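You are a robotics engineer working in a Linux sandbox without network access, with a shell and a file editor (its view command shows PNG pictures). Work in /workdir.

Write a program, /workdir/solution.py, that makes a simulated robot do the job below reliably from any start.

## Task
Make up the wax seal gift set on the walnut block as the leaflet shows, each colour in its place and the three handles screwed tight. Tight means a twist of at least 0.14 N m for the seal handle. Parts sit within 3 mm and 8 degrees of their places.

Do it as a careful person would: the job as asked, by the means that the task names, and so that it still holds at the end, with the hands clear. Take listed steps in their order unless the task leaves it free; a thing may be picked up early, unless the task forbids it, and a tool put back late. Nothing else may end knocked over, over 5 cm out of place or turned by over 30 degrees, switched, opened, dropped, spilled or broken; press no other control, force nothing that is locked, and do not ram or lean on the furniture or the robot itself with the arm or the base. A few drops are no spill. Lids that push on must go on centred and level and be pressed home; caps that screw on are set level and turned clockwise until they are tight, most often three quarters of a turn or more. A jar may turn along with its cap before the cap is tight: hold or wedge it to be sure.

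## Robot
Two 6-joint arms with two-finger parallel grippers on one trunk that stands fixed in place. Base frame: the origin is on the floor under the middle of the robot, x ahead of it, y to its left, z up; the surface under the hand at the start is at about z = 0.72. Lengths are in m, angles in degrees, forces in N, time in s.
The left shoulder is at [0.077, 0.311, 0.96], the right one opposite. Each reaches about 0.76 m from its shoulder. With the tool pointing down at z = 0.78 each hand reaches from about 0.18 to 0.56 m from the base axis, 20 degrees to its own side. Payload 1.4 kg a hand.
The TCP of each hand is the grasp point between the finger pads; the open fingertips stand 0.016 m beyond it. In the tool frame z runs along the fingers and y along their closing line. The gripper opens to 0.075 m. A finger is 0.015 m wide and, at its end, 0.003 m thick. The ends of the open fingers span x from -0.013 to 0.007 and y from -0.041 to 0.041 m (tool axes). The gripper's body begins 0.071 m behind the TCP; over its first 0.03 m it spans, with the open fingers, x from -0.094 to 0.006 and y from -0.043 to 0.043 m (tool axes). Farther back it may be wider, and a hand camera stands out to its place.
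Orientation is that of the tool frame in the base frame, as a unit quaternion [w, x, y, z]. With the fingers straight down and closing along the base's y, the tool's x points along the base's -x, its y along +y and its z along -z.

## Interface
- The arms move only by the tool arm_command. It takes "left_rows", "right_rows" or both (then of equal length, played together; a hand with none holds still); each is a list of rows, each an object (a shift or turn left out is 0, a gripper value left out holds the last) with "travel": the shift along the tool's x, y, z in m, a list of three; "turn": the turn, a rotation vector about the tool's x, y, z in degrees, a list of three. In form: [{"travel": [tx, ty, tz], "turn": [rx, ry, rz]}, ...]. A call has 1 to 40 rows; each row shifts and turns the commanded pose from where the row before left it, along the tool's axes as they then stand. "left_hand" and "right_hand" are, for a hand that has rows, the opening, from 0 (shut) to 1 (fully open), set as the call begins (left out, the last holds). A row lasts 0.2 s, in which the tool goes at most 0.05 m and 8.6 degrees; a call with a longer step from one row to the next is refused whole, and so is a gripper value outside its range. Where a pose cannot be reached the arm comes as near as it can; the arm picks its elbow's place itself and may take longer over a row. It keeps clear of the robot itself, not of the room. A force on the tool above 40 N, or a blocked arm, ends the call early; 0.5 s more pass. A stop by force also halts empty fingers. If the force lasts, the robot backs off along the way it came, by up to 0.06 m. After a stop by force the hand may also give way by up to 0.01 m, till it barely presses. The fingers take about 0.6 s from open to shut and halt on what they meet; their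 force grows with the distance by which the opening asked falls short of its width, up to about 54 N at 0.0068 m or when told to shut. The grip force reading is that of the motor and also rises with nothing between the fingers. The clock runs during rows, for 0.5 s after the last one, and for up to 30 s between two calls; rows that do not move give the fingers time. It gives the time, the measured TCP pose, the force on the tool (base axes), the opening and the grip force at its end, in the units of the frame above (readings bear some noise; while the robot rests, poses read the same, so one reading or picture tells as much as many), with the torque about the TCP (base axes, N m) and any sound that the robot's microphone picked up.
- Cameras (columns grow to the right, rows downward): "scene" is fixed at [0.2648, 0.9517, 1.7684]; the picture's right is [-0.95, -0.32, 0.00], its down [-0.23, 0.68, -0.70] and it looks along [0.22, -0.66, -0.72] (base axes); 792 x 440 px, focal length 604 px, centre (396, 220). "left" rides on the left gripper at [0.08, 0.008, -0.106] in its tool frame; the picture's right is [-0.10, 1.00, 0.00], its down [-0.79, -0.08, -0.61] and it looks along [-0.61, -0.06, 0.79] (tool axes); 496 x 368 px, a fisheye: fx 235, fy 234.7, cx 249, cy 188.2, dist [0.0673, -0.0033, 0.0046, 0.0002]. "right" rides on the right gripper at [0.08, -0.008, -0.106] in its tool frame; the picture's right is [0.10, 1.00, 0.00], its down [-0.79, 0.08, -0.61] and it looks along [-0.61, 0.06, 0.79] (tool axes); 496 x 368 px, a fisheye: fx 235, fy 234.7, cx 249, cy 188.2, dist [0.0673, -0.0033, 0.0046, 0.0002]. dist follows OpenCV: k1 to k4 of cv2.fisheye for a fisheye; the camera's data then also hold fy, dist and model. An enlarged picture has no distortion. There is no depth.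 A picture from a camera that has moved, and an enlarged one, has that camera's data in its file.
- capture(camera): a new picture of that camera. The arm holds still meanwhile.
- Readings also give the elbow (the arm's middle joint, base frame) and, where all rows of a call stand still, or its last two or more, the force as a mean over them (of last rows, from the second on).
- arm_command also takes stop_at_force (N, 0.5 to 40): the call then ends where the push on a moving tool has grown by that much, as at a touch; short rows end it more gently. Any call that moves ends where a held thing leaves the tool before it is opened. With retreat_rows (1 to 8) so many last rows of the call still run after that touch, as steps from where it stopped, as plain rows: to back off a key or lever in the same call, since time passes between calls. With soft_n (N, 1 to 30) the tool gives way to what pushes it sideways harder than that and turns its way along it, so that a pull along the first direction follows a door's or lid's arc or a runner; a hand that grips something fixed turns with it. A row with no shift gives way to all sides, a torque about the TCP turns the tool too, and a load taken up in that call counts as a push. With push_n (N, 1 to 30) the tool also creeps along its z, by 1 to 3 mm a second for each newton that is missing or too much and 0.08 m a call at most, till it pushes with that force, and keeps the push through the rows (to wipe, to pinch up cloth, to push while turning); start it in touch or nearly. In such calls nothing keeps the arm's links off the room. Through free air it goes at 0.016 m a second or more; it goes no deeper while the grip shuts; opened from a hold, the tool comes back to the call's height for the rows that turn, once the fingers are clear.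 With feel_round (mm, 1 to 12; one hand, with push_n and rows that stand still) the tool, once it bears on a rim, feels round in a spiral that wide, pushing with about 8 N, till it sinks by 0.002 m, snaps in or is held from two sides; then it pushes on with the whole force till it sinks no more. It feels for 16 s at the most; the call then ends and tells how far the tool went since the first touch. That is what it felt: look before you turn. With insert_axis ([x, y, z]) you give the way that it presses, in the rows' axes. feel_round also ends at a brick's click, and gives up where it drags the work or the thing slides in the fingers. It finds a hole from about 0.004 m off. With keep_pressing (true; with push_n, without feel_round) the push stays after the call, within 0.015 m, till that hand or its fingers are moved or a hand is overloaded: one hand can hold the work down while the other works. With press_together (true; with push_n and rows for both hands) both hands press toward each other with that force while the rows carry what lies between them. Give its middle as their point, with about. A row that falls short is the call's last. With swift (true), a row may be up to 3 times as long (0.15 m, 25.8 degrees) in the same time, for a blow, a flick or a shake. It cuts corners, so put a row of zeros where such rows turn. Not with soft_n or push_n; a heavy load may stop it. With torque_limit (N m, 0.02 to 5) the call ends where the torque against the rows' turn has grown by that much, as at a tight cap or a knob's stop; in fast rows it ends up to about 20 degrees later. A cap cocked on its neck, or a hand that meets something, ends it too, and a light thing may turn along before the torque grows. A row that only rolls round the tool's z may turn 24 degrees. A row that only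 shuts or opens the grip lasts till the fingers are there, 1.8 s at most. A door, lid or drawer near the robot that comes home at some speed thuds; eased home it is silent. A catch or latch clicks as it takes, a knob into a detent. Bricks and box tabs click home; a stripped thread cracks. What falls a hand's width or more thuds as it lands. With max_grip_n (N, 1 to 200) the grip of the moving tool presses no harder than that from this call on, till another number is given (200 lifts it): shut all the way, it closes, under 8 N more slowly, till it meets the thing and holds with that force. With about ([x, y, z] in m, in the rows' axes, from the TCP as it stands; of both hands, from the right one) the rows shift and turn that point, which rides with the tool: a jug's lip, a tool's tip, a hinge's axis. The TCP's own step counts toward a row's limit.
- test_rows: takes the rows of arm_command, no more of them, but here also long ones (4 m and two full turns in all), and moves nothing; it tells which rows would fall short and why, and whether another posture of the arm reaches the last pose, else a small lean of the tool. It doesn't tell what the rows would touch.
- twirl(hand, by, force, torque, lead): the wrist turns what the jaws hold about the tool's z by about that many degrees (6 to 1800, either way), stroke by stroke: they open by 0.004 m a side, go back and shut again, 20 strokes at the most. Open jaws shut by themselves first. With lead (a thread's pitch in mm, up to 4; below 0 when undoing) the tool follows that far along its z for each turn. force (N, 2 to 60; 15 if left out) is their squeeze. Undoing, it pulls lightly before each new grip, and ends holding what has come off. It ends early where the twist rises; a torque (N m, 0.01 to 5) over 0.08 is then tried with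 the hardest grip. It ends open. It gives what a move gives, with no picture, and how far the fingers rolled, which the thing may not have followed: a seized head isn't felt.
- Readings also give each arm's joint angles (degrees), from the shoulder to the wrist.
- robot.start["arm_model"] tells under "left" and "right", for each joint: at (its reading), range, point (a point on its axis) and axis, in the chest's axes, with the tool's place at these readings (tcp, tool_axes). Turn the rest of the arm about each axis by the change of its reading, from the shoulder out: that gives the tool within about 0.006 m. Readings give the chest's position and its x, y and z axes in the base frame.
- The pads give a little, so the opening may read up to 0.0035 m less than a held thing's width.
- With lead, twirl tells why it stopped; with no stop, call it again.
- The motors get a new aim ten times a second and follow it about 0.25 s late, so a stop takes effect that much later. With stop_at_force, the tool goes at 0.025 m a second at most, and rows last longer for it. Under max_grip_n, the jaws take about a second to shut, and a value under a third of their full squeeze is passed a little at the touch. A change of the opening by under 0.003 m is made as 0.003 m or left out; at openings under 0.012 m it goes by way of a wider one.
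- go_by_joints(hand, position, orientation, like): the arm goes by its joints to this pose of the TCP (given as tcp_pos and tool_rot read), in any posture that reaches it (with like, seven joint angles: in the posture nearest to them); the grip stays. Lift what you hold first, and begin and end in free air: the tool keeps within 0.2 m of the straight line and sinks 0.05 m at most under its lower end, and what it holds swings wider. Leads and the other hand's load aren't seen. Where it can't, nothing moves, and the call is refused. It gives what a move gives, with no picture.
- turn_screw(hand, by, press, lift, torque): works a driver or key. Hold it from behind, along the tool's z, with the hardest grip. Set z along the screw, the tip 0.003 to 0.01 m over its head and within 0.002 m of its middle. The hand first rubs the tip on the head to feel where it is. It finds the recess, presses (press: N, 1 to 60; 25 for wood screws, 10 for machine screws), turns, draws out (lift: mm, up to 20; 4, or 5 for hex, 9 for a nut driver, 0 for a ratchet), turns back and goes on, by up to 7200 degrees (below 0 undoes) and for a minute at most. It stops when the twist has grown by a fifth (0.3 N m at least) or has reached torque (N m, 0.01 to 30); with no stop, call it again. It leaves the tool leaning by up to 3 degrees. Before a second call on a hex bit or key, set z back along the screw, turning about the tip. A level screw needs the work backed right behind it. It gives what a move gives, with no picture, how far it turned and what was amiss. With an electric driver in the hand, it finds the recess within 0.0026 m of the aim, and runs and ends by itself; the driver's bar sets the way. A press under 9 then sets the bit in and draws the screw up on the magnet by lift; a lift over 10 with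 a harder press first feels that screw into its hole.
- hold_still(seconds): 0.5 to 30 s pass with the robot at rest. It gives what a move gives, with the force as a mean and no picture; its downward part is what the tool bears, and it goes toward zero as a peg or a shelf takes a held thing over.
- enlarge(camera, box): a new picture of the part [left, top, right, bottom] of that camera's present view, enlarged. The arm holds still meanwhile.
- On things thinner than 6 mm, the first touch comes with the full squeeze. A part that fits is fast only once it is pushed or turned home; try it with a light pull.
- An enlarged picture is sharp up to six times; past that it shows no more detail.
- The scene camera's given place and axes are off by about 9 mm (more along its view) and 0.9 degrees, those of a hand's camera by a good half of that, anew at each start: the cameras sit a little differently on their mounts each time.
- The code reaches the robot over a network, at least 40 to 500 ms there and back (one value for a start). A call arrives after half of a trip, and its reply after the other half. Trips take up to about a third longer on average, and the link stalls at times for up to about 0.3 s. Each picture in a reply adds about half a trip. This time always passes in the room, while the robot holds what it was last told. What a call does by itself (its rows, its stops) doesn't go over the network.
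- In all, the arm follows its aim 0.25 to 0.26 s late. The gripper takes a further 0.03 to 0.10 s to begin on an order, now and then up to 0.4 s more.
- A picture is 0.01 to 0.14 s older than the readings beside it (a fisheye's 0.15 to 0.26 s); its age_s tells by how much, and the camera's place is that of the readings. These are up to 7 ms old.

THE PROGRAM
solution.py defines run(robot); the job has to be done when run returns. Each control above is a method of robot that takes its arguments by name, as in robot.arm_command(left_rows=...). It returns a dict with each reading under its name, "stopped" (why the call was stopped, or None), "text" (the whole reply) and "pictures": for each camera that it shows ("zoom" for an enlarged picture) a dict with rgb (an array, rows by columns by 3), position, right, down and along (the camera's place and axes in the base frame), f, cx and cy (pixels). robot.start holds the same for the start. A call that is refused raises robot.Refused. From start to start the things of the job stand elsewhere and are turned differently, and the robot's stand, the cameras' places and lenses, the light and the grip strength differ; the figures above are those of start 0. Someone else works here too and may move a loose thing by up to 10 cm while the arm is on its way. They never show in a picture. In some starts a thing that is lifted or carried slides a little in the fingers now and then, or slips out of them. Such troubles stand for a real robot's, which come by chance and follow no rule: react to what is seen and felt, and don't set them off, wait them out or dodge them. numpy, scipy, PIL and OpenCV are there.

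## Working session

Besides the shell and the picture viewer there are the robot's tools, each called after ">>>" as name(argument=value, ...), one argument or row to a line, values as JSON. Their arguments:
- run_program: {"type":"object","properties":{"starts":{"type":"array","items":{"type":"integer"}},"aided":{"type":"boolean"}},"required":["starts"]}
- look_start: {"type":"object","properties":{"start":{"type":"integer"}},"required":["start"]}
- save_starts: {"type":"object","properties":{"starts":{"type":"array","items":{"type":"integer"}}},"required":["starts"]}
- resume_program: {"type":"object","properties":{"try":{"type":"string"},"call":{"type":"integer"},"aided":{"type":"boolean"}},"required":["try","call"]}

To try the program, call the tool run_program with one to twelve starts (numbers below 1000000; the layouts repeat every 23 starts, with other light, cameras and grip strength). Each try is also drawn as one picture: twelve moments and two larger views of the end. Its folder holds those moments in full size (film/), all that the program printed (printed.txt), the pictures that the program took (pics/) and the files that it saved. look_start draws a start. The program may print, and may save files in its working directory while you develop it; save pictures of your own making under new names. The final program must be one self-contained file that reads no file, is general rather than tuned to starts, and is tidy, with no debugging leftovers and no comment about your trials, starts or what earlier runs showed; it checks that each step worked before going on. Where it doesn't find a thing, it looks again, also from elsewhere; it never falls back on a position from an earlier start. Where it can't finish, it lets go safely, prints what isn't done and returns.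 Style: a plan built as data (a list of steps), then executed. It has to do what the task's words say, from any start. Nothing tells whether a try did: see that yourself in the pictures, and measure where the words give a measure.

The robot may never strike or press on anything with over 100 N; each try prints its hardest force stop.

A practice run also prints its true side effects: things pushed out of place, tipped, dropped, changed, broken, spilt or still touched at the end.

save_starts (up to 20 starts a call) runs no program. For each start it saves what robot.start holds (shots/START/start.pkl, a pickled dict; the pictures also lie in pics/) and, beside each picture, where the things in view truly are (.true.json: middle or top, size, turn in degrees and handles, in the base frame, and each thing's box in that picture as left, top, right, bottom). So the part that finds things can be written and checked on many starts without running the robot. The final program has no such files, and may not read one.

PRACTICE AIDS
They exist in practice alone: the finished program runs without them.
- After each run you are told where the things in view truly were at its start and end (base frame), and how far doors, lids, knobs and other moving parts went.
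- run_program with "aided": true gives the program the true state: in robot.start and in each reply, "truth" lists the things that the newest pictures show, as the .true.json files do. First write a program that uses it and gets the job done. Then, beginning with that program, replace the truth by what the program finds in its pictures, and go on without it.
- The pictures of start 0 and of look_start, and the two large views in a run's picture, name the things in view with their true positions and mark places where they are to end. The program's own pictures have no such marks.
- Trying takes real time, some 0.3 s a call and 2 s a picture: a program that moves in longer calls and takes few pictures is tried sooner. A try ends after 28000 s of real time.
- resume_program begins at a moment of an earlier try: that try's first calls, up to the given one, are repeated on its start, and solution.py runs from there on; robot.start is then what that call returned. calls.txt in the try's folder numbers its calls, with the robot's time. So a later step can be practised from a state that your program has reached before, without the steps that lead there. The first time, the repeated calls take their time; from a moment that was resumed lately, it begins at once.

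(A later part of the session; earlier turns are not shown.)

>>> run_program(
  starts=[9,10,11,32,33,34,55,56,57,3],
  aided=true,
)

```text
start 9: the program ran to its end; ended at 941 s after 260 calls; force stops 0; side effects: none; picture: runs/028_start9/film.png
truly, at the start (base frame, m): square seal die middle [0.613, -0.263, 0.741], turned 133.0 degrees; hexagonal seal die middle [0.428, -0.148, 0.741], turned -24.0 degrees; triangular seal die middle [0.371, 0.122, 0.732], turned 66.0 degrees; sealing wax stick middle [0.53, 0.33, 0.736], turned -92.0 degrees; sealing wax stick middle [0.382, 0.199, 0.734], turned 32.0 degrees; sealing wax stick middle [0.375, 0.401, 0.726], turned 40.0 degrees; sealing wax stick middle [0.467, 0.392, 0.736], turned 145.0 degrees; tea light middle [0.56, 0.375, 0.737], turned -84.0 degrees; seal handle middle [0.503, -0.245, 0.743], turned -175.0 degrees; seal handle middle [0.488, -0.156, 0.741], turned -23.0 degrees; seal handle middle [0.737, -0.053, 0.732], turned 7.0 degrees; walnut gift block middle [0.515, 0.025, 0.738], turned -90.0 degrees; seal set kit board middle [0.515, 0.025, 0.732], turned -90.0 degrees; folded blue t-shirt middle [0.29, -0.747, 0.751], turned -89.0 degrees; round stamp middle [0.46, -0.67, 0.736], turned -90.0 degrees; folded blue t-shirt middle [0.294, -0.754, 0.73], turned -91.0 degrees
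truly, at the end (base frame, m): square seal die middle [0.609, -0.264, 0.741], turned 133.0 degrees; hexagonal seal die middle [0.424, -0.148, 0.741], turned -25.0 degrees; triangular seal die middle [0.371, 0.122, 0.732], turned 66.0 degrees; sealing wax stick middle [0.529, 0.33, 0.736], turned -92.0 degrees; sealing wax stick middle [0.381, 0.199, 0.734], turned 31.0 degrees; sealing wax stick middle [0.375, 0.401, 0.726], turned 40.0 degrees; sealing wax stick middle [0.467, 0.392, 0.736], turned 144.0 degrees; tea light middle [0.559, 0.374, 0.737], turned -85.0 degrees; seal handle middle [0.499, -0.245, 0.743], turned -174.0 degrees; seal handle middle [0.484, -0.157, 0.741], turned -23.0 degrees; seal handle middle [0.321, -0.283, 0.732], turned -6.0 degrees; folded blue t-shirt middle [0.29, -0.747, 0.751], turned -89.0 degrees; round stamp middle [0.46, -0.67, 0.736], turned -90.0 degrees; folded blue t-shirt middle [0.294, -0.754, 0.73], turned -91.0 degrees
Setback on the way to the handles within easy reach: the yellow handle stays out of reach

start 10: the program ran to its end; ended at 356 s after 138 calls; force stops 1, the hardest at 40 N; side effects: none; picture: runs/028_start10/film.png
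truly, at the start (base frame, m): square seal die middle [0.397, -0.039, 0.741], turned 130.0 degrees; hexagonal seal die middle [0.378, -0.215, 0.732], turned 137.0 degrees; triangular seal die middle [0.447, -0.245, 0.741], turned -139.0 degrees; sealing wax stick middle [0.465, 0.415, 0.736], turned -85.0 degrees; sealing wax stick middle [0.494, 0.328, 0.736], turned -104.0 degrees; sealing wax stick middle [0.381, 0.345, 0.734], turned 67.0 degrees; sealing wax stick middle [0.375, 0.219, 0.734], turned -105.0 degrees; tea light middle [0.507, 0.493, 0.737], turned -117.0 degrees; seal handle middle [0.588, -0.309, 0.732], turned 123.0 degrees; seal handle middle [0.714, -0.033, 0.732], turned -99.0 degrees; seal handle middle [0.387, 0.081, 0.736], turned 143.0 degrees; folded blue t-shirt middle [0.29, -0.647, 0.751], turned -89.0 degrees; folded blue t-shirt middle [0.294, -0.654, 0.73], turned -91.0 degrees; round stamp middle [0.46, -0.57, 0.736], turned -90.0 degrees; walnut gift block middle [0.515, 0.125, 0.738], turned -90.0 degrees; seal set kit board middle [0.515, 0.125, 0.732], turned -90.0 degrees
truly, at the end (base frame, m): square seal die middle [0.397, -0.039, 0.741], turned 130.0 degrees; hexagonal seal die middle [0.378, -0.215, 0.732], turned 137.0 degrees; triangular seal die middle [0.447, -0.245, 0.741], turned -139.0 degrees; sealing wax stick middle [0.465, 0.415, 0.736], turned -85.0 degrees; sealing wax stick middle [0.494, 0.328, 0.736], turned -104.0 degrees; sealing wax stick middle [0.381, 0.345, 0.734], turned 67.0 degrees; sealing wax stick middle [0.375, 0.219, 0.734], turned -105.0 degrees; tea light middle [0.507, 0.493, 0.737], turned -117.0 degrees; seal handle middle [0.588, -0.309, 0.732], turned 123.0 degrees; seal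 handle middle [0.293, 0.143, 0.732], turned -118.0 degrees; seal handle middle [0.387, 0.081, 0.736], turned 143.0 degrees; folded blue t-shirt middle [0.29, -0.647, 0.751], turned -89.0 degrees; folded blue t-shirt middle [0.294, -0.654, 0.73], turned -91.0 degrees; round stamp middle [0.46, -0.57, 0.736], turned -90.0 degrees; walnut gift block middle [0.515, 0.125, 0.738], turned -90.0 degrees
Setback on the way to the handles within easy reach: the left arm was stopped: stopped in row 1 (left hand): the force on the tool passed its limit at 40 N (the readings are from after the stop); the commanded pose is now the measured one

start 11: the program ran to its end; ended at 239 s after 100 calls; force stops 0; side effects: none; picture: runs/028_start11/film.png
truly, at the start (base frame, m): square seal die middle [0.459, 0.029, 0.741], turned 2.0 degrees; hexagonal seal die middle [0.511, -0.04, 0.741], turned 149.0 degrees; triangular seal die middle [0.431, 0.129, 0.737], turned -119.0 degrees; sealing wax stick middle [0.426, 0.361, 0.726], turned 154.0 degrees; sealing wax stick middle [0.547, 0.32, 0.736], turned 79.0 degrees; sealing wax stick middle [0.559, 0.513, 0.734], turned -1.0 degrees; sealing wax stick middle [0.644, 0.502, 0.735], turned -139.0 degrees; tea light middle [0.504, 0.504, 0.734], turned 125.0 degrees; seal handle middle [0.562, -0.168, 0.741], turned 9.0 degrees; seal handle middle [0.427, -0.268, 0.732], turned -129.0 degrees; seal handle middle [0.73, -0.101, 0.732], turned 48.0 degrees; walnut gift block middle [0.565, 0.125, 0.738], turned -90.0 degrees; folded blue t-shirt middle [0.34, -0.647, 0.751], turned -89.0 degrees; seal set kit board middle [0.565, 0.125, 0.732], turned -90.0 degrees; folded blue t-shirt middle [0.344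, -0.654, 0.73], turned -91.0 degrees; round stamp middle [0.51, -0.57, 0.736], turned -90.0 degrees
truly, at the end (base frame, m): square seal die middle [0.459, 0.029, 0.741], turned 2.0 degrees; hexagonal seal die middle [0.511, -0.04, 0.741], turned 149.0 degrees; triangular seal die middle [0.431, 0.129, 0.737], turned -119.0 degrees; sealing wax stick middle [0.426, 0.361, 0.726], turned 154.0 degrees; sealing wax stick middle [0.547, 0.32, 0.736], turned 79.0 degrees; sealing wax stick middle [0.559, 0.513, 0.734], turned -1.0 degrees; sealing wax stick middle [0.644, 0.502, 0.735], turned -139.0 degrees; tea light middle [0.504, 0.504, 0.734], turned 125.0 degrees; seal handle middle [0.562, -0.168, 0.741], turned 9.0 degrees; seal handle middle [0.427, -0.268, 0.732], turned -129.0 degrees; seal handle middle [0.362, 0.001, 0.732], turned 145.0 degrees; folded blue t-shirt middle [0.34, -0.647, 0.751], turned -89.0 degrees; folded blue t-shirt middle [0.344, -0.654, 0.73], turned -91.0 degrees; round stamp middle [0.51, -0.57, 0.736], turned -90.0 degrees

start 32: the program ran to its end; ended at 269 s after 107 calls; force stops 0; side effects: none; picture: runs/028_start32/film.png
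truly, at the start (base frame, m): square seal die middle [0.613, -0.263, 0.741], turned 133.0 degrees; hexagonal seal die middle [0.428, -0.148, 0.741], turned -24.0 degrees; triangular seal die middle [0.371, 0.122, 0.732], turned 66.0 degrees; sealing wax stick middle [0.53, 0.33, 0.736], turned -92.0 degrees; sealing wax stick middle [0.382, 0.199, 0.734], turned 32.0 degrees; sealing wax stick middle [0.375, 0.401, 0.726], turned 40.0 degrees; sealing wax stick middle [0.467, 0.392, 0.736], turned 145.0 degrees; tea light middle [0.56, 0.375, 0.737], turned -84.0 degrees; seal handle middle [0.503, -0.245, 0.743], turned -175.0 degrees; seal handle middle [0.488, -0.156, 0.741], turned -23.0 degrees; seal handle middle [0.737, -0.053, 0.732], turned 7.0 degrees; round stamp middle [0.46, -0.67, 0.736], turned -90.0 degrees; folded blue t-shirt middle [0.29, -0.747, 0.751], turned -89.0 degrees; walnut gift block middle [0.515, 0.025, 0.738], turned -90.0 degrees; folded blue t-shirt middle [0.294, -0.754, 0.73], turned -91.0 degrees; seal set kit board middle [0.515, 0.025, 0.732], turned -90.0 degrees
truly, at the end (base frame, m): square seal die middle [0.613, -0.263, 0.741], turned 133.0 degrees; hexagonal seal die middle [0.428, -0.148, 0.741], turned -24.0 degrees; triangular seal die middle [0.371, 0.122, 0.732], turned 66.0 degrees; sealing wax stick middle [0.53, 0.33, 0.736], turned -92.0 degrees; sealing wax stick middle [0.382, 0.199, 0.734], turned 32.0 degrees; sealing wax stick middle [0.375, 0.401, 0.726], turned 40.0 degrees; sealing wax stick middle [0.467, 0.392, 0.736], turned 145.0 degrees; tea light middle [0.56, 0.375, 0.737], turned -84.0 degrees; seal handle middle [0.503, -0.245, 0.743], turned -175.0 degrees; seal handle middle [0.488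, -0.156, 0.741], turned -23.0 degrees; seal handle middle [0.73, -0.054, 0.732], turned 4.0 degrees; walnut gift block middle [0.515, 0.025, 0.738], turned -90.0 degrees; seal set kit board middle [0.515, 0.025, 0.732], turned -90.0 degrees; seal set leaflet middle [0.812, 0.262, 0.853], turned -99.0 degrees; folded blue t-shirt middle [0.29, -0.747, 0.751], turned -89.0 degrees; round stamp middle [0.46, -0.67, 0.736], turned -90.0 degrees
Setback on the way to the handles within easy reach: there is no way to grip the yellow handle
Setback on the way to the handles within easy reach: there is no way to grip the yellow handle
Setback on the way to the handles within easy reach: there is no way to grip the yellow handle
Setback on the way to the handles within easy reach: there is no way to grip the yellow handle
dev limit on setbacks

start 33: the program ran to its end; ended at 438 s after 166 calls; force stops 0; side effects: none; picture: runs/028_start33/film.png
truly, at the start (base frame, m): square seal die middle [0.397, -0.039, 0.741], turned 130.0 degrees; hexagonal seal die middle [0.378, -0.215, 0.732], turned 137.0 degrees; triangular seal die middle [0.447, -0.245, 0.741], turned -139.0 degrees; sealing wax stick middle [0.465, 0.415, 0.736], turned -85.0 degrees; sealing wax stick middle [0.494, 0.328, 0.736], turned -104.0 degrees; sealing wax stick middle [0.381, 0.345, 0.734], turned 67.0 degrees; sealing wax stick middle [0.375, 0.219, 0.734], turned -105.0 degrees; tea light middle [0.507, 0.493, 0.737], turned -117.0 degrees; seal handle middle [0.588, -0.309, 0.732], turned 123.0 degrees; seal handle middle [0.714, -0.033, 0.732], turned -99.0 degrees; seal handle middle [0.387, 0.081, 0.736], turned 143.0 degrees; folded blue t-shirt middle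 [0.29, -0.647, 0.751], turned -89.0 degrees; round stamp middle [0.46, -0.57, 0.736], turned -90.0 degrees; folded blue t-shirt middle [0.294, -0.654, 0.73], turned -91.0 degrees
truly, at the end (base frame, m): square seal die middle [0.397, -0.039, 0.741], turned 130.0 degrees; hexagonal seal die middle [0.378, -0.215, 0.732], turned 137.0 degrees; triangular seal die middle [0.447, -0.245, 0.741], turned -139.0 degrees; sealing wax stick middle [0.465, 0.415, 0.736], turned -85.0 degrees; sealing wax stick middle [0.494, 0.328, 0.736], turned -104.0 degrees; sealing wax stick middle [0.381, 0.345, 0.734], turned 67.0 degrees; sealing wax stick middle [0.375, 0.219, 0.734], turned -105.0 degrees; tea light middle [0.507, 0.493, 0.737], turned -117.0 degrees; seal handle middle [0.588, -0.309, 0.732], turned 123.0 degrees; seal handle middle [0.292, 0.141, 0.732], turned 157.0 degrees; seal handle middle [0.387, 0.081, 0.736], turned 143.0 degrees; folded blue t-shirt middle [0.29, -0.647, 0.751], turned -89.0 degrees; folded blue t-shirt middle [0.294, -0.654, 0.73], turned -91.0 degrees; round stamp middle [0.46, -0.57, 0.736], turned -90.0 degrees; walnut gift block middle [0.515, 0.125, 0.738], turned -90.0 degrees
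Setback on the way to the handles within easy reach: the pink handle has slipped

start 34: the program did not end by itself; ended at 186 s after 77 calls; force stops 0; side effects: none; picture: runs/028_start34/film.png
truly, at the start (base frame, m): square seal die middle [0.459, 0.029, 0.741], turned 2.0 degrees; hexagonal seal die middle [0.511, -0.04, 0.741], turned 149.0 degrees; triangular seal die middle [0.431, 0.129, 0.737], turned -119.0 degrees; sealing wax stick middle [0.426, 0.361, 0.726], turned 154.0 degrees; sealing wax stick middle [0.547, 0.32, 0.736], turned 79.0 degrees; sealing wax stick middle [0.559, 0.513, 0.734], turned -1.0 degrees; sealing wax stick middle [0.644, 0.502, 0.735], turned -139.0 degrees; tea light middle [0.504, 0.504, 0.734], turned 125.0 degrees; seal handle middle [0.562, -0.168, 0.741], turned 9.0 degrees; seal handle middle [0.427, -0.268, 0.732], turned -129.0 degrees; seal handle middle [0.73, -0.101, 0.732], turned 48.0 degrees; folded blue t-shirt middle [0.34, -0.647, 0.751], turned -89.0 degrees; round stamp middle [0.51, -0.57, 0.736], turned -90.0 degrees; folded blue t-shirt middle [0.344, -0.654, 0.73], turned -91.0 degrees
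truly, at the end (base frame, m): square seal die middle [0.459, 0.029, 0.741], turned 2.0 degrees; hexagonal seal die middle [0.511, -0.04, 0.741], turned 149.0 degrees; triangular seal die middle [0.431, 0.129, 0.737], turned -119.0 degrees; sealing wax stick middle [0.426, 0.361, 0.726], turned 154.0 degrees; sealing wax stick middle [0.547, 0.32, 0.736], turned 79.0 degrees; sealing wax stick middle [0.559, 0.513, 0.734], turned -1.0 degrees; sealing wax stick middle [0.644, 0.502, 0.735], turned -139.0 degrees; tea light middle [0.504, 0.504, 0.734], turned 125.0 degrees; seal handle middle [0.562, -0.168, 0.741], turned 9.0 degrees; seal handle middle [0.427, -0.268, 0.732], turned -129.0 degrees; seal handle middle [0.724, -0.101, 0.732], turned -3.0 degrees; seal set kit board middle [0.565, 0.125, 0.732], turned -90.0 degrees; walnut gift block middle [0.565, 0.125, 0.738], turned -90.0 degrees; forme leaflet middle [0.971, -0.135, 0.853], turned 90.0 degrees

start 55: the program ran to its end; ended at 267 s after 103 calls; force stops 0; side effects: none; picture: runs/028_start55/film.png
truly, at the start (base frame, m): square seal die middle [0.613, -0.263, 0.741], turned 133.0 degrees; hexagonal seal die middle [0.428, -0.148, 0.741], turned -24.0 degrees; triangular seal die middle [0.371, 0.122, 0.732], turned 66.0 degrees; sealing wax stick middle [0.53, 0.33, 0.736], turned -92.0 degrees; sealing wax stick middle [0.382, 0.199, 0.734], turned 32.0 degrees; sealing wax stick middle [0.375, 0.401, 0.726], turned 40.0 degrees; sealing wax stick middle [0.467, 0.392, 0.736], turned 145.0 degrees; tea light middle [0.56, 0.375, 0.737], turned -84.0 degrees; seal handle middle [0.503, -0.245, 0.743], turned -175.0 degrees; seal handle middle [0.488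, -0.156, 0.741], turned -23.0 degrees; seal handle middle [0.737, -0.053, 0.732], turned 7.0 degrees; folded blue t-shirt middle [0.29, -0.747, 0.751], turned -89.0 degrees; walnut gift block middle [0.515, 0.025, 0.738], turned -90.0 degrees; round stamp middle [0.46, -0.67, 0.736], turned -90.0 degrees; folded blue t-shirt middle [0.294, -0.754, 0.73], turned -91.0 degrees; seal set kit board middle [0.515, 0.025, 0.732], turned -90.0 degrees
truly, at the end (base frame, m): square seal die middle [0.613, -0.263, 0.741], turned 133.0 degrees; hexagonal seal die middle [0.428, -0.148, 0.741], turned -24.0 degrees; triangular seal die middle [0.371, 0.122, 0.732], turned 66.0 degrees; sealing wax stick middle [0.53, 0.33, 0.736], turned -92.0 degrees; sealing wax stick middle [0.382, 0.199, 0.734], turned 32.0 degrees; sealing wax stick middle [0.375, 0.401, 0.726], turned 40.0 degrees; sealing wax stick middle [0.467, 0.392, 0.736], turned 145.0 degrees; tea light middle [0.56, 0.375, 0.737], turned -84.0 degrees; seal handle middle [0.503, -0.245, 0.743], turned -175.0 degrees; seal handle middle [0.488, -0.156, 0.741], turned -23.0 degrees; seal handle middle [0.73, -0.054, 0.732], turned 4.0 degrees; walnut gift block middle [0.515, 0.025, 0.738], turned -90.0 degrees; seal set kit board middle [0.515, 0.025, 0.732], turned -90.0 degrees; seal set leaflet middle [0.811, 0.262, 0.853], turned -99.0 degrees; folded blue t-shirt middle [0.29, -0.747, 0.751], turned -89.0 degrees; round stamp middle [0.46, -0.67, 0.736], turned -90.0 degrees
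Setback on the way to the handles within easy reach: there is no way to grip the yellow handle
Setback on the way to the handles within easy reach: there is no way to grip the yellow handle
Setback on the way to the handles within easy reach: there is no way to grip the yellow handle
Setback on the way to the handles within easy reach: there is no way to grip the yellow handle
dev limit on setbacks

start 56: the program ran to its end; ended at 277 s after 115 calls; force stops 0; side effects: none; picture: runs/028_start56/film.png
truly, at the start (base frame, m): square seal die middle [0.397, -0.039, 0.741], turned 130.0 degrees; hexagonal seal die middle [0.378, -0.215, 0.732], turned 137.0 degrees; triangular seal die middle [0.447, -0.245, 0.741], turned -139.0 degrees; sealing wax stick middle [0.465, 0.415, 0.736], turned -85.0 degrees; sealing wax stick middle [0.494, 0.328, 0.736], turned -104.0 degrees; sealing wax stick middle [0.381, 0.345, 0.734], turned 67.0 degrees; sealing wax stick middle [0.375, 0.219, 0.734], turned -105.0 degrees; tea light middle [0.507, 0.493, 0.737], turned -117.0 degrees; seal handle middle [0.588, -0.309, 0.732], turned 123.0 degrees; seal handle middle [0.714, -0.033, 0.732], turned -99.0 degrees; seal handle middle [0.387, 0.081, 0.736], turned 143.0 degrees; walnut gift block middle [0.515, 0.125, 0.738], turned -90.0 degrees; seal set kit board middle [0.515, 0.125, 0.732], turned -90.0 degrees
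truly, at the end (base frame, m): square seal die middle [0.397, -0.039, 0.741], turned 130.0 degrees; hexagonal seal die middle [0.378, -0.215, 0.732], turned 137.0 degrees; triangular seal die middle [0.447, -0.245, 0.741], turned -139.0 degrees; sealing wax stick middle [0.465, 0.415, 0.736], turned -85.0 degrees; sealing wax stick middle [0.494, 0.328, 0.736], turned -104.0 degrees; sealing wax stick middle [0.381, 0.345, 0.734], turned 67.0 degrees; sealing wax stick middle [0.375, 0.219, 0.734], turned -105.0 degrees; tea light middle [0.507, 0.493, 0.737], turned -117.0 degrees; seal handle middle [0.588, -0.309, 0.732], turned 123.0 degrees; seal handle middle [0.295, 0.139, 0.732], turned 150.0 degrees; seal handle middle [0.387, 0.081, 0.736], turned 143.0 degrees; folded blue t-shirt middle [0.29, -0.647, 0.751], turned -89.0 degrees; folded blue t-shirt middle [0.294, -0.654, 0.73], turned -91.0 degrees; round stamp middle [0.46, -0.57, 0.736], turned -90.0 degrees; walnut gift block middle [0.515, 0.125, 0.738], turned -90.0 degrees

start 57: the program did not end by itself; ended at 141 s after 68 calls; force stops 0; side effects: none; picture: runs/028_start57/film.png
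truly, at the start (base frame, m): square seal die middle [0.459, 0.029, 0.741], turned 2.0 degrees; hexagonal seal die middle [0.511, -0.04, 0.741], turned 149.0 degrees; triangular seal die middle [0.431, 0.129, 0.737], turned -119.0 degrees; sealing wax stick middle [0.426, 0.361, 0.726], turned 154.0 degrees; sealing wax stick middle [0.547, 0.32, 0.736], turned 79.0 degrees; sealing wax stick middle [0.559, 0.513, 0.734], turned -1.0 degrees; sealing wax stick middle [0.644, 0.502, 0.735], turned -139.0 degrees; tea light middle [0.504, 0.504, 0.734], turned 125.0 degrees; seal handle middle [0.562, -0.168, 0.741], turned 9.0 degrees; seal handle middle [0.427, -0.268, 0.732], turned -129.0 degrees; seal handle middle [0.73, -0.101, 0.732], turned 48.0 degrees; folded blue t-shirt middle [0.34, -0.647, 0.751], turned -89.0 degrees; folded blue t-shirt middle [0.344, -0.654, 0.73], turned -91.0 degrees; round stamp middle [0.51, -0.57, 0.736], turned -90.0 degrees
truly, at the end (base frame, m): square seal die middle [0.459, 0.029, 0.741], turned 2.0 degrees; hexagonal seal die middle [0.511, -0.04, 0.741], turned 149.0 degrees; triangular seal die middle [0.431, 0.129, 0.737], turned -119.0 degrees; sealing wax stick middle [0.426, 0.361, 0.726], turned 154.0 degrees; sealing wax stick middle [0.547, 0.32, 0.736], turned 79.0 degrees; sealing wax stick middle [0.559, 0.513, 0.734], turned -1.0 degrees; sealing wax stick middle [0.644, 0.502, 0.735], turned -139.0 degrees; tea light middle [0.504, 0.504, 0.734], turned 125.0 degrees; seal handle middle [0.562, -0.168, 0.741], turned 9.0 degrees; seal handle middle [0.427, -0.268, 0.732], turned -129.0 degrees; seal handle middle [0.73, -0.101, 0.732], turned 48.0 degrees; seal set kit board middle [0.565, 0.125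, 0.732], turned -90.0 degrees; walnut gift block middle [0.565, 0.125, 0.738], turned -90.0 degrees; forme leaflet middle [0.971, -0.135, 0.853], turned 90.0 degrees

start 3: the program ran to its end; ended at 264 s after 95 calls; force stops 0; side effects: none; picture: runs/028_start3/film.png
truly, at the start (base frame, m): square seal die middle [0.618, -0.188, 0.741], turned -130.0 degrees; hexagonal seal die middle [0.601, -0.094, 0.741], turned 22.0 degrees; triangular seal die middle [0.368, -0.106, 0.727], turned 95.0 degrees; sealing wax stick middle [0.469, 0.367, 0.736], turned -108.0 degrees; sealing wax stick middle [0.43, 0.508, 0.734], turned -180.0 degrees; sealing wax stick middle [0.384, 0.171, 0.726], turned 4.0 degrees; sealing wax stick middle [0.583, 0.437, 0.736], turned -166.0 degrees; tea light middle [0.561, 0.337, 0.737], turned 34.0 degrees; seal handle middle [0.394, -0.239, 0.739], turned -143.0 degrees; seal handle middle [0.48, -0.11, 0.741], turned -91.0 degrees; seal handle middle [0.66, 0.041, 0.734], turned -43.0 degrees; round stamp middle [0.46, -0.57, 0.736], turned -90.0 degrees; folded blue t-shirt middle [0.29, -0.647, 0.751], turned -89.0 degrees; folded blue t-shirt middle [0.294, -0.654, 0.73], turned -91.0 degrees; walnut gift block middle [0.515, 0.125, 0.738], turned -90.0 degrees; seal set kit board middle [0.515, 0.125, 0.732], turned -90.0 degrees
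truly, at the end (base frame, m): square seal die middle [0.618, -0.188, 0.741], turned -130.0 degrees; hexagonal seal die middle [0.601, -0.094, 0.741], turned 22.0 degrees; triangular seal die middle [0.368, -0.106, 0.727], turned 95.0 degrees; sealing wax stick middle [0.469, 0.367, 0.736], turned -108.0 degrees; sealing wax stick middle [0.43, 0.508, 0.734], turned -180.0 degrees; sealing wax stick middle [0.384, 0.171, 0.726], turned 4.0 degrees; sealing wax stick middle [0.583, 0.437, 0.736], turned -166.0 degrees; tea light middle [0.561, 0.337, 0.737], turned 34.0 degrees; seal handle middle [0.394, -0.239, 0.739], turned -143.0 degrees; seal handle middle [0.48, -0.11, 0.741], turned -91.0 degrees; seal handle middle [0.307, 0.007, 0.732], turned -30.0 degrees; folded blue t-shirt middle [0.29, -0.647, 0.751], turned -89.0 degrees; round stamp middle [0.46, -0.57, 0.736], turned -90.0 degrees; folded blue t-shirt middle [0.294, -0.654, 0.73], turned -91.0 degrees
```

```bash
cd /workdir/runs; for s in 9 32 55 10 33 56 11 34 57 3; do echo "== $s"; grep -E "DRAWN|NO|SETB|take|CRASH|RAKE| ! |shut|put" 028_start$s/trace.txt | awk '/RAKE|take/{r=$0; next} /DRAWN/{print r; next} /shut/{print r} {print}' | cut -c1-160 | head -30; cat 028_start$s/printed.txt | head -5; done
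```

```text
== 9
 72  160  RAKE left cost 14.6 n3 lean68 room3 at [228.4 -76.9 -15.2]
 90  241  RAKE left cost 13.8 n3 lean68 room8 at [222.8 -75.4 -15.1]
112  344  RAKE left cost 13.7 n3 lean68 room8 at [222.2 -75.  -15.1]
128  420  RAKE right cost 12.4 n6 lean68 room9 at [205.5 -76.2 -16.9]
140  470  RAKE right cost 12.0 n4 lean62 room14 at [199.  -74.2 -17.4]
151  518  RAKE right cost 12.0 n4 lean62 room14 at [198.3 -75.1 -17.6]
162  566  RAKE right cost 12.0 n4 lean62 room14 at [197.8 -75.7 -17.6]
173  613  RAKE right cost 12.1 n3 lean62 room16 at [199.2 -79.  -17.8]
177  633 SETBACK the yellow handle stays out of reach
187  663  RAKE right cost 12.2 n3 lean62 room16 at [197.9 -76.2 -17.6]
197  708  RAKE right cost 11.9 n4 lean62 room16 at [195.5 -77.4 -17.5]
207  753  RAKE right cost 11.7 n6 lean62 room14 at [189.5 -78.5 -17.4]
219  800  RAKE right cost 11.0 n6 lean56 room15 at [181.1 -83.1 -17.6]
229  844  RAKE right cost 10.9 n8 lean56 room19 at [171.3 -88.6 -17.7]
242  907   ! right F [-8.7 -3.2 10. ]  
243  908   ! right F [-8.2 -3.1  9.6]  
239  890  take right MAKESHIFT cost 9.9 w27 open39 lean45 roll42 skew0 room29
244  910   shut w25.3 g34.8 F [-2.8, -0.6, 1.8]
247  913  put False [-204.  -271.   -19.7] r[ 57.3 -81.9 102.4]
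Setback on the way to the handles within easy reach: the yellow handle stays out of reach
== 32
 75  163  RAKE left cost 14.2 n3 lean68 room5 at [224.  -77.7 -15.3]
 83  193 SETBACK there is no way to grip the yellow handle
 89  210 SETBACK there is no way to grip the yellow handle
 95  230 SETBACK there is no way to grip the yellow handle
101  250 SETBACK there is no way to grip the yellow handle
107  268 SETBACK there is no way to grip the yellow handle
Setback on the way to the handles within easy reach: there is no way to grip the yellow handle
Setback on the way to the handles within easy reach: there is no way to grip the yellow handle
Setback on the way to the handles within easy reach: there is no way to grip the yellow handle
Setback on the way to the handles within easy reach: there is no way to grip the yellow handle
dev limit on setbacks
== 55
 72  163  RAKE left cost 14.1 n3 lean68 room6 at [223.9 -75.4 -15.6]
 79  192 SETBACK there is no way to grip the yellow handle
 85  211 SETBACK there is no way to grip the yellow handle
 91  230 SETBACK there is no way to grip the yellow handle
 97  249 SETBACK there is no way to grip the yellow handle
103  267 SETBACK there is no way to grip the yellow handle
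Setback on the way to the handles within easy reach: there is no way to grip the yellow handle
Setback on the way to the handles within easy reach: there is no way to grip the yellow handle
Setback on the way to the handles within easy reach: there is no way to grip the yellow handle
Setback on the way to the handles within easy reach: there is no way to grip the yellow handle
dev limit on setbacks
== 10
 69  144  RAKE left cost 11.4 n6 lean68 room16 at [ 209.2 -157.3  -14. ]
 79  184  RAKE left cost 10.5 n9 lean62 room14 at [ 191.8 -154.3  -14. ]
 94  240   ! left F [-12.3   6.5  14.5]  
 95  241   ! left F [-13.6   5.9  15.3]  
 96  241   ! left F [0.  0.1 2.1] stopped in row 1 (left hand): the force on the tool passed its limit at 40 N (the readings are from after the stop); the comma
 96  241 SETBACK the left arm was stopped: stopped in row 1 (left hand): the force on the tool passed its limit at 40 N (the readings are from after the stop); 
106  268  RAKE left cost 10.2 n9 lean56 room17 at [ 178.9 -154.   -14.4]
119  324   ! left F [-15.5  10.   23.2]  
120  324   ! left F [-14.6   9.3  24.3]  
116  308  take left MAKESHIFT cost 7.8 w27 open33 lean42 roll41 skew0 room25
121  326   shut w25.5 g37.1 F [0.4, 1.0, 6.4]
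124  329  put False [-231.7   52.3  -19.7] r[ 57.3 -81.9 102.4]
Setback on the way to the handles within easy reach: the left arm was stopped: stopped in row 1 (left hand): the force on the tool passed its limit at 40 N (the readings are from after the stop); the commanded pose is now the measured one
== 33
 73  149  RAKE left cost 10.8 n9 lean68 room14 at [ 202.8 -158.9  -15.5]
 87  204  RAKE left cost 10.3 n9 lean56 room20 at [ 179.7 -152.4  -15.7]
 98  245  take left MAKESHIFT cost 7.8 w27 open33 lean41 roll40 skew0 room24
104  262   shut w25.6 g35.8 F [1.6, -0.2, 3.5]
107  265  put False [-230.8   51.4  -19.7] r[ 57.3 -81.9 102.4]
108  268   ! left F [-1.7  0.  -1.6] stopped in row 5 (left hand): the held thing left the tool; the commanded pose is now the measured one stopped in row 5 (le
108  268 SETBACK the pink handle has slipped
118  294  RAKE left cost 10.7 n9 lean62 room14 at [ 201.6 -157.1  -15.5]
134  351  RAKE left cost 10.4 n9 lean56 room22 at [ 175.4 -146.7  -15.9]
148  405   ! left F [-6.2  4.1  9.6]  
149  406   ! left F [-5.9  3.8 10.8]  
145  391  take left MAKESHIFT cost 7.9 w27 open33 lean39 roll37 skew0 room21
150  408   shut w25.6 g36.0 F [-1.8, 1.7, 5.2]
153  411  put False [-230.8   51.4  -19.7] r[ 63.4 -73.   93.7]
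Setback on the way to the handles within easy reach: the pink handle has slipped
== 56
 71  151  RAKE left cost 10.9 n8 lean68 room16 at [ 203.4 -157.8  -15. ]
 82  193  RAKE left cost 10.3 n9 lean56 room17 at [ 184.3 -151.2  -15.3]
 97  248   ! left F [-8.7  3.8  9.4]  
 98  249   ! left F [-8.7  3.4 11.1]  
 93  232  take left MAKESHIFT cost 7.7 w27 open33 lean45 roll-41 skew0 room26
 99  250   shut w25.5 g34.5 F [-5.9, 1.8, 4.1]
102  253  put False [-243.1  -19.1  -19.7] r[-86.9  -4.6 -53.6]
== 11
 68  146  RAKE right cost 11.9 n3 lean56 room20 at [ 159.5 -229.7  -16.3]
 82  210   ! right F [-11.2  -4.1  13.6]  
 83  210   ! right F [-12.   -2.9  13.2]  
 79  191  take right MAKESHIFT cost 9.4 w27 open33 lean48 roll36 skew0 room14
 84  212   shut w25.6 g33.0 F [-3.1, 0.3, 4.0]
 87  215  put False [-222.8 -155.7  -19.7] r[-86.3  -0.  -48.8]
== 34
 67  141  RAKE right cost 11.9 n3 lean56 room20 at [ 159.6 -223.9  -16.6]
== 57
== 3
 75  219   ! left F [-12.    7.3  13.7]  
 76  220   ! left F [-13.3   7.5  14.1]  
 71  198  take left MAKESHIFT cost 9.7 w27 open39 lean53 roll41 skew0 room18
 77  222   shut w25.2 g40.5 F [-3.5, 2.2, 3.7]
 80  226  put False [-227.7 -154.5  -19.7] r[ -75.3  -75.3 -116.3]
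```

```bash
cd /workdir/runs; free -m; dmesg 2>/dev/null | tail -5; cat /sys/fs/cgroup/memory.max /sys/fs/cgroup/memory.peak /sys/fs/cgroup/memory.events 2>/dev/null; for s in 34 57; do tail -3 028_start$s/trace.txt | cut -c1-200; ls 028_start$s; cat 028_start$s/printed.txt; done; echo; sed -n '/ 75  163/,$p' 028_start32/trace.txt | cut -c1-220 | head -24; grep -h -A2 "pressed" 026_start*/trace.txt 028_start*/trace.txt | grep -E "pressed.*w3|shut w" | cut -c1-150 | head -70
```

```text
               total        used        free      shared  buff/cache   available
Mem:            3984         345        3619          13         238        3639
Swap:              0           0           0
 74  169    see yellow ha 0.58 [ 157 -230  -16] t83 TRUE[2 4 0] t84
 74  169  take right MAKESHIFT cost 10.9 w27 open39 lean49 roll35 skew0 room12
 77  186    see yellow ha 0.65 [ 156 -225  -16] t84 TRUE[ 3 -1  0] t84
calls.txt
film
film.png
pics
printed.txt
solution.py
trace.txt
 64  121    see yellow ha 0.66 [ 164 -228  -15] t81 TRUE[ 1  2 -1] t84
 64  121  RAKE right cost 11.5 n5 lean62 room22 at [ 163.7 -227.6  -14.8]
 68  140    see yellow ha 0.64 [ 160 -224  -16] t84 TRUE[ 5 -2  0] t84
calls.txt
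film
film.png
pics
printed.txt
solution.py
trace.txt

 75  163    see yellow ha 0.66 [224 -78 -15] t85 TRUE[-2  0 -1] t84
 75  163  RAKE left cost 14.2 n3 lean68 room5 at [224.  -77.7 -15.3]
 80  185  DRAWN
 83  193    see yellow ha 0.67 [220 -80 -15] t87
 83  193  take left  cost inf w27 open49 lean63 roll3 skew0 room-891
 83  193 SETBACK there is no way to grip the yellow handle
 83  193 RECOVER 
 86  207 STEP 2 the handles within easy reach cpu 73
 89  210    see yellow ha 0.68 [218 -80 -15] t87
 89  210  take left  cost inf w27 open49 lean63 roll3 skew0 room-878
 89  210 SETBACK there is no way to grip the yellow handle
 89  210 RECOVER 
 92  226 STEP 2 the handles within easy reach cpu 83
 95  230    see yellow ha 0.70 [220 -81 -15] t87
 95  230  take left  cost inf w27 open49 lean63 roll2 skew0 room-884
 95  230 SETBACK there is no way to grip the yellow handle
 95  230 RECOVER 
 98  246 STEP 2 the handles within easy reach cpu 93
101  250    see yellow ha 0.68 [220 -78 -16] t87
101  250  take left  cost inf w27 open49 lean63 roll3 skew0 room-887
101  250 SETBACK there is no way to grip the yellow handle
101  250 RECOVER 
104  265 STEP 2 the handles within easy reach cpu 103
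107  268    see yellow ha 0.69 [221 -78 -15] t87
 71  146   pressed [ 5.2 -5.2 14.3] [-1.  -2.5 -0.4] F [-2.0, 2.1, 5.8] M [0.1, 0.18, 0.01] w38.7
 73  149   shut w24.6 g35.6 F [-4.8, 2.3, 4.0]
 79  157   pressed [ 5.   2.2 10.6] [ 0.7 -1.7 -0. ] F [-4.1, -2.3, 5.2] M [0.0, 0.09, -0.02] w38.5
 81  160   shut w23.8 g32.5 F [-1.4, -0.3, 2.9]
104  198   pressed [2.4 1.8 9.4] [ 0.4 -1.  -0.5] F [-10.1, -2.5, 8.9] M [0.07, 0.23, 0.07] w38.9
 74  190   pressed [0.4 2.  9.5] [1.5 0.1 0.3] F [-17.6, 6.8, 18.4] M [0.1, 0.27, 0.07] w32.8
 76  193   shut w25.2 g40.2 F [-4.7, 1.6, 4.5]
 98  241   pressed [-1.9  1.7  9.2] [ 0.6  0.7 -0.2] F [-17.6, 7.6, 19.7] M [0.17, 0.27, 0.06] w32.4
100  244   shut w25.2 g36.6 F [-2.2, 1.6, 6.0]
125  295   pressed [-1.2  4.8  9.9] [2.2 0.9 0.3] F [-17.5, 6.1, 23.2] M [0.21, 0.43, 0.13] w39.6
127  298   shut w25.6 g38.1 F [-2.4, 0.6, 7.5]
151  348   pressed [ 0.5  2.2 10.2] [ 0.6 -0.   0.2] F [-11.5, 3.7, 18.5] M [0.14, 0.35, 0.06] w33.1
153  352   shut w25.2 g40.1 F [-4.2, 1.8, 4.2]
 73  150   pressed [ 4.7 -3.3 11.6] [-0.8 -1.7 -0.4] F [-2.5, 1.0, 6.6] M [0.08, 0.17, 0.07] w38.9
 75  152   shut w0.4 g0.0 F [-4.8, 1.8, 2.8]
 77  146   pressed [4.1 1.  9.4] [ 0.5 -0.9 -0.3] F [-11.6, -3.0, 10.1] M [0.0, 0.26, 0.06] w38.6
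 79  148   shut w25.7 g33.2 F [2.6, 1.8, 1.8]
102  185   pressed [3.2 1.9 9.1] [ 0.1 -1.1 -0.3] F [-6.4, -0.5, 10.2] M [0.02, 0.38, 0.07] w38.3
104  187   shut w24.6 g33.1 F [4.0, 1.8, 1.9]
132  231   pressed [2.3 1.4 9.9] [ 0.1 -1.5 -0.6] F [-3.6, 0.7, 8.0] M [0.06, 0.24, 0.03] w39.4
134  233   shut w24.8 g32.3 F [-2.3, -0.7, 2.0]
 77  158   pressed [ 5.2 -3.5 12.1] [-0.8 -1.8 -0.3] F [-4.1, 1.3, 4.0] M [0.03, 0.04, 0.03] w38.8
 79  161   shut w0.0 g46.1 F [-0.5, 0.5, 0.8]
 74  142   pressed [ 3.7  2.6 10.5] [ 0.6 -1.1  0. ] F [-10.7, -2.2, 9.4] M [0.03, 0.3, 0.06] w39.0
 76  144   shut w24.0 g32.6 F [-2.8, -1.3, 3.0]
 95  241   pressed [ 4.2 -2.4 13.3] [-0.5 -1.   0.1] F [-13.6, 5.9, 15.3] M [0.23, 0.37, 0.05] w33.0
120  324   pressed [-3.   0.2 11. ] [-0.2  1.4 -1.2] F [-14.6, 9.3, 24.3] M [0.34, 0.63, -0.1] w33.0
121  326   shut w25.5 g37.1 F [0.4, 1.0, 6.4]
 83  210   pressed [ 1.5 -0.1  9.3] [ 0.1 -0.3 -0.1] F [-12.0, -2.9, 13.2] M [-0.05, 0.32, 0.1] w33.1
 84  212   shut w25.6 g33.0 F [-3.1, 0.3, 4.0]
 76  220   pressed [ 4.3 -0.6 11.9] [-0.3 -1.   0.2] F [-13.3, 7.5, 14.1] M [0.22, 0.2, 0.1] w38.5
 77  222   shut w25.2 g40.5 F [-3.5, 2.2, 3.7]
103  261   pressed [ 1.3 -3.9 11.4] [-1.5 -0.4 -0.8] F [-3.4, 2.8, 8.5] M [0.18, 0.17, 0.06] w32.8
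104  262   shut w25.6 g35.8 F [1.6, -0.2, 3.5]
149  406   pressed [ 2.2 -2.4 10.7] [-1.2 -0.6 -0.3] F [-5.9, 3.8, 10.8] M [0.24, 0.28, 0.03] w32.8
150  408   shut w25.6 g36.0 F [-1.8, 1.7, 5.2]
 98  249   pressed [ 3.5 -1.9 12. ] [-0.4 -1.2 -0. ] F [-8.7, 3.4, 11.1] M [0.12, 0.26, 0.04] w32.9
 99  250   shut w25.5 g34.5 F [-5.9, 1.8, 4.1]
243  908   pressed [1.5 1.4 8.4] [ 0.3 -0.3  0.2] F [-8.2, -3.1, 9.6] M [-0.03, 0.17, 0.06] w38.9
244  910   shut w25.3 g34.8 F [-2.8, -0.6, 1.8]
```

```bash
cd /workdir/runs; grep -E "see .*yellow|DRAWN|settle" 028_start9/trace.txt | sed -n '6,200p' | sed -E 's/see .*(yellow ha[^;]*).*/\1/' | awk '/DRAWN|settle/{print; next} /TRUE/{l=$0; gsub(/[\[\]]/," ",l); split(l,a," "); printf "%s %s true %d %d seen-err %d %d %d\n", a[1],a[5],a[6]+a[11],a[7]+a[12],-a[11],-a[12],-a[13]}' | head -90
```

```text
72 0.55 true 222 -78 seen-err 6 1 1
 77  183  DRAWN
85 0.53 true 215 -78 seen-err -6 3 -1
90 0.69 true 215 -78 seen-err 8 3 1
 95  263  DRAWN
103 0.44 true 215 -77 seen-err -4 -3 -2
107 0.51 true 215 -77 seen-err -6 0 -1
112 0.67 true 215 -77 seen-err 7 2 1
116  365  DRAWN
124 0.57 true 210 -76 seen-err -3 -3 -1
128 0.55 true 210 -76 seen-err -5 0 -1
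133  443  DRAWN
140 0.44 true 206 -77 seen-err -7 3 -1
145  491  DRAWN
148 0.65 true 204 -78 seen-err 4 -2 0
151 0.54 true 204 -78 seen-err -6 3 -2
155  539  DRAWN
158 0.66 true 204 -78 seen-err 3 -3 0
162 0.53 true 204 -78 seen-err -6 2 -2
166  587  DRAWN
170 0.69 true 204 -79 seen-err 5 -3 0
173 0.59 true 204 -79 seen-err -5 0 -2
177  633  DRAWN
184 0.68 true 204 -79 seen-err 5 -3 0
187 0.60 true 204 -79 seen-err -6 3 -2
191  682  DRAWN
194 0.72 true 201 -79 seen-err 5 -2 0
197 0.57 true 201 -79 seen-err -6 2 -2
201  727  DRAWN
204 0.67 true 193 -81 seen-err 5 -3 0
207 0.61 true 193 -81 seen-err -3 2 -1
211  774  DRAWN
215 0.68 true 184 -85 seen-err 3 -3 0
219 0.60 true 184 -85 seen-err -3 2 -2
223  820  DRAWN
226 0.67 true 173 -91 seen-err 4 -1 0
229 0.67 true 173 -91 seen-err -2 2 -2
233  865  DRAWN
236 0.65 true 154 -98 seen-err 1 -3 0
239 0.65 true 154 -98 seen-err 1 -2 -1
```

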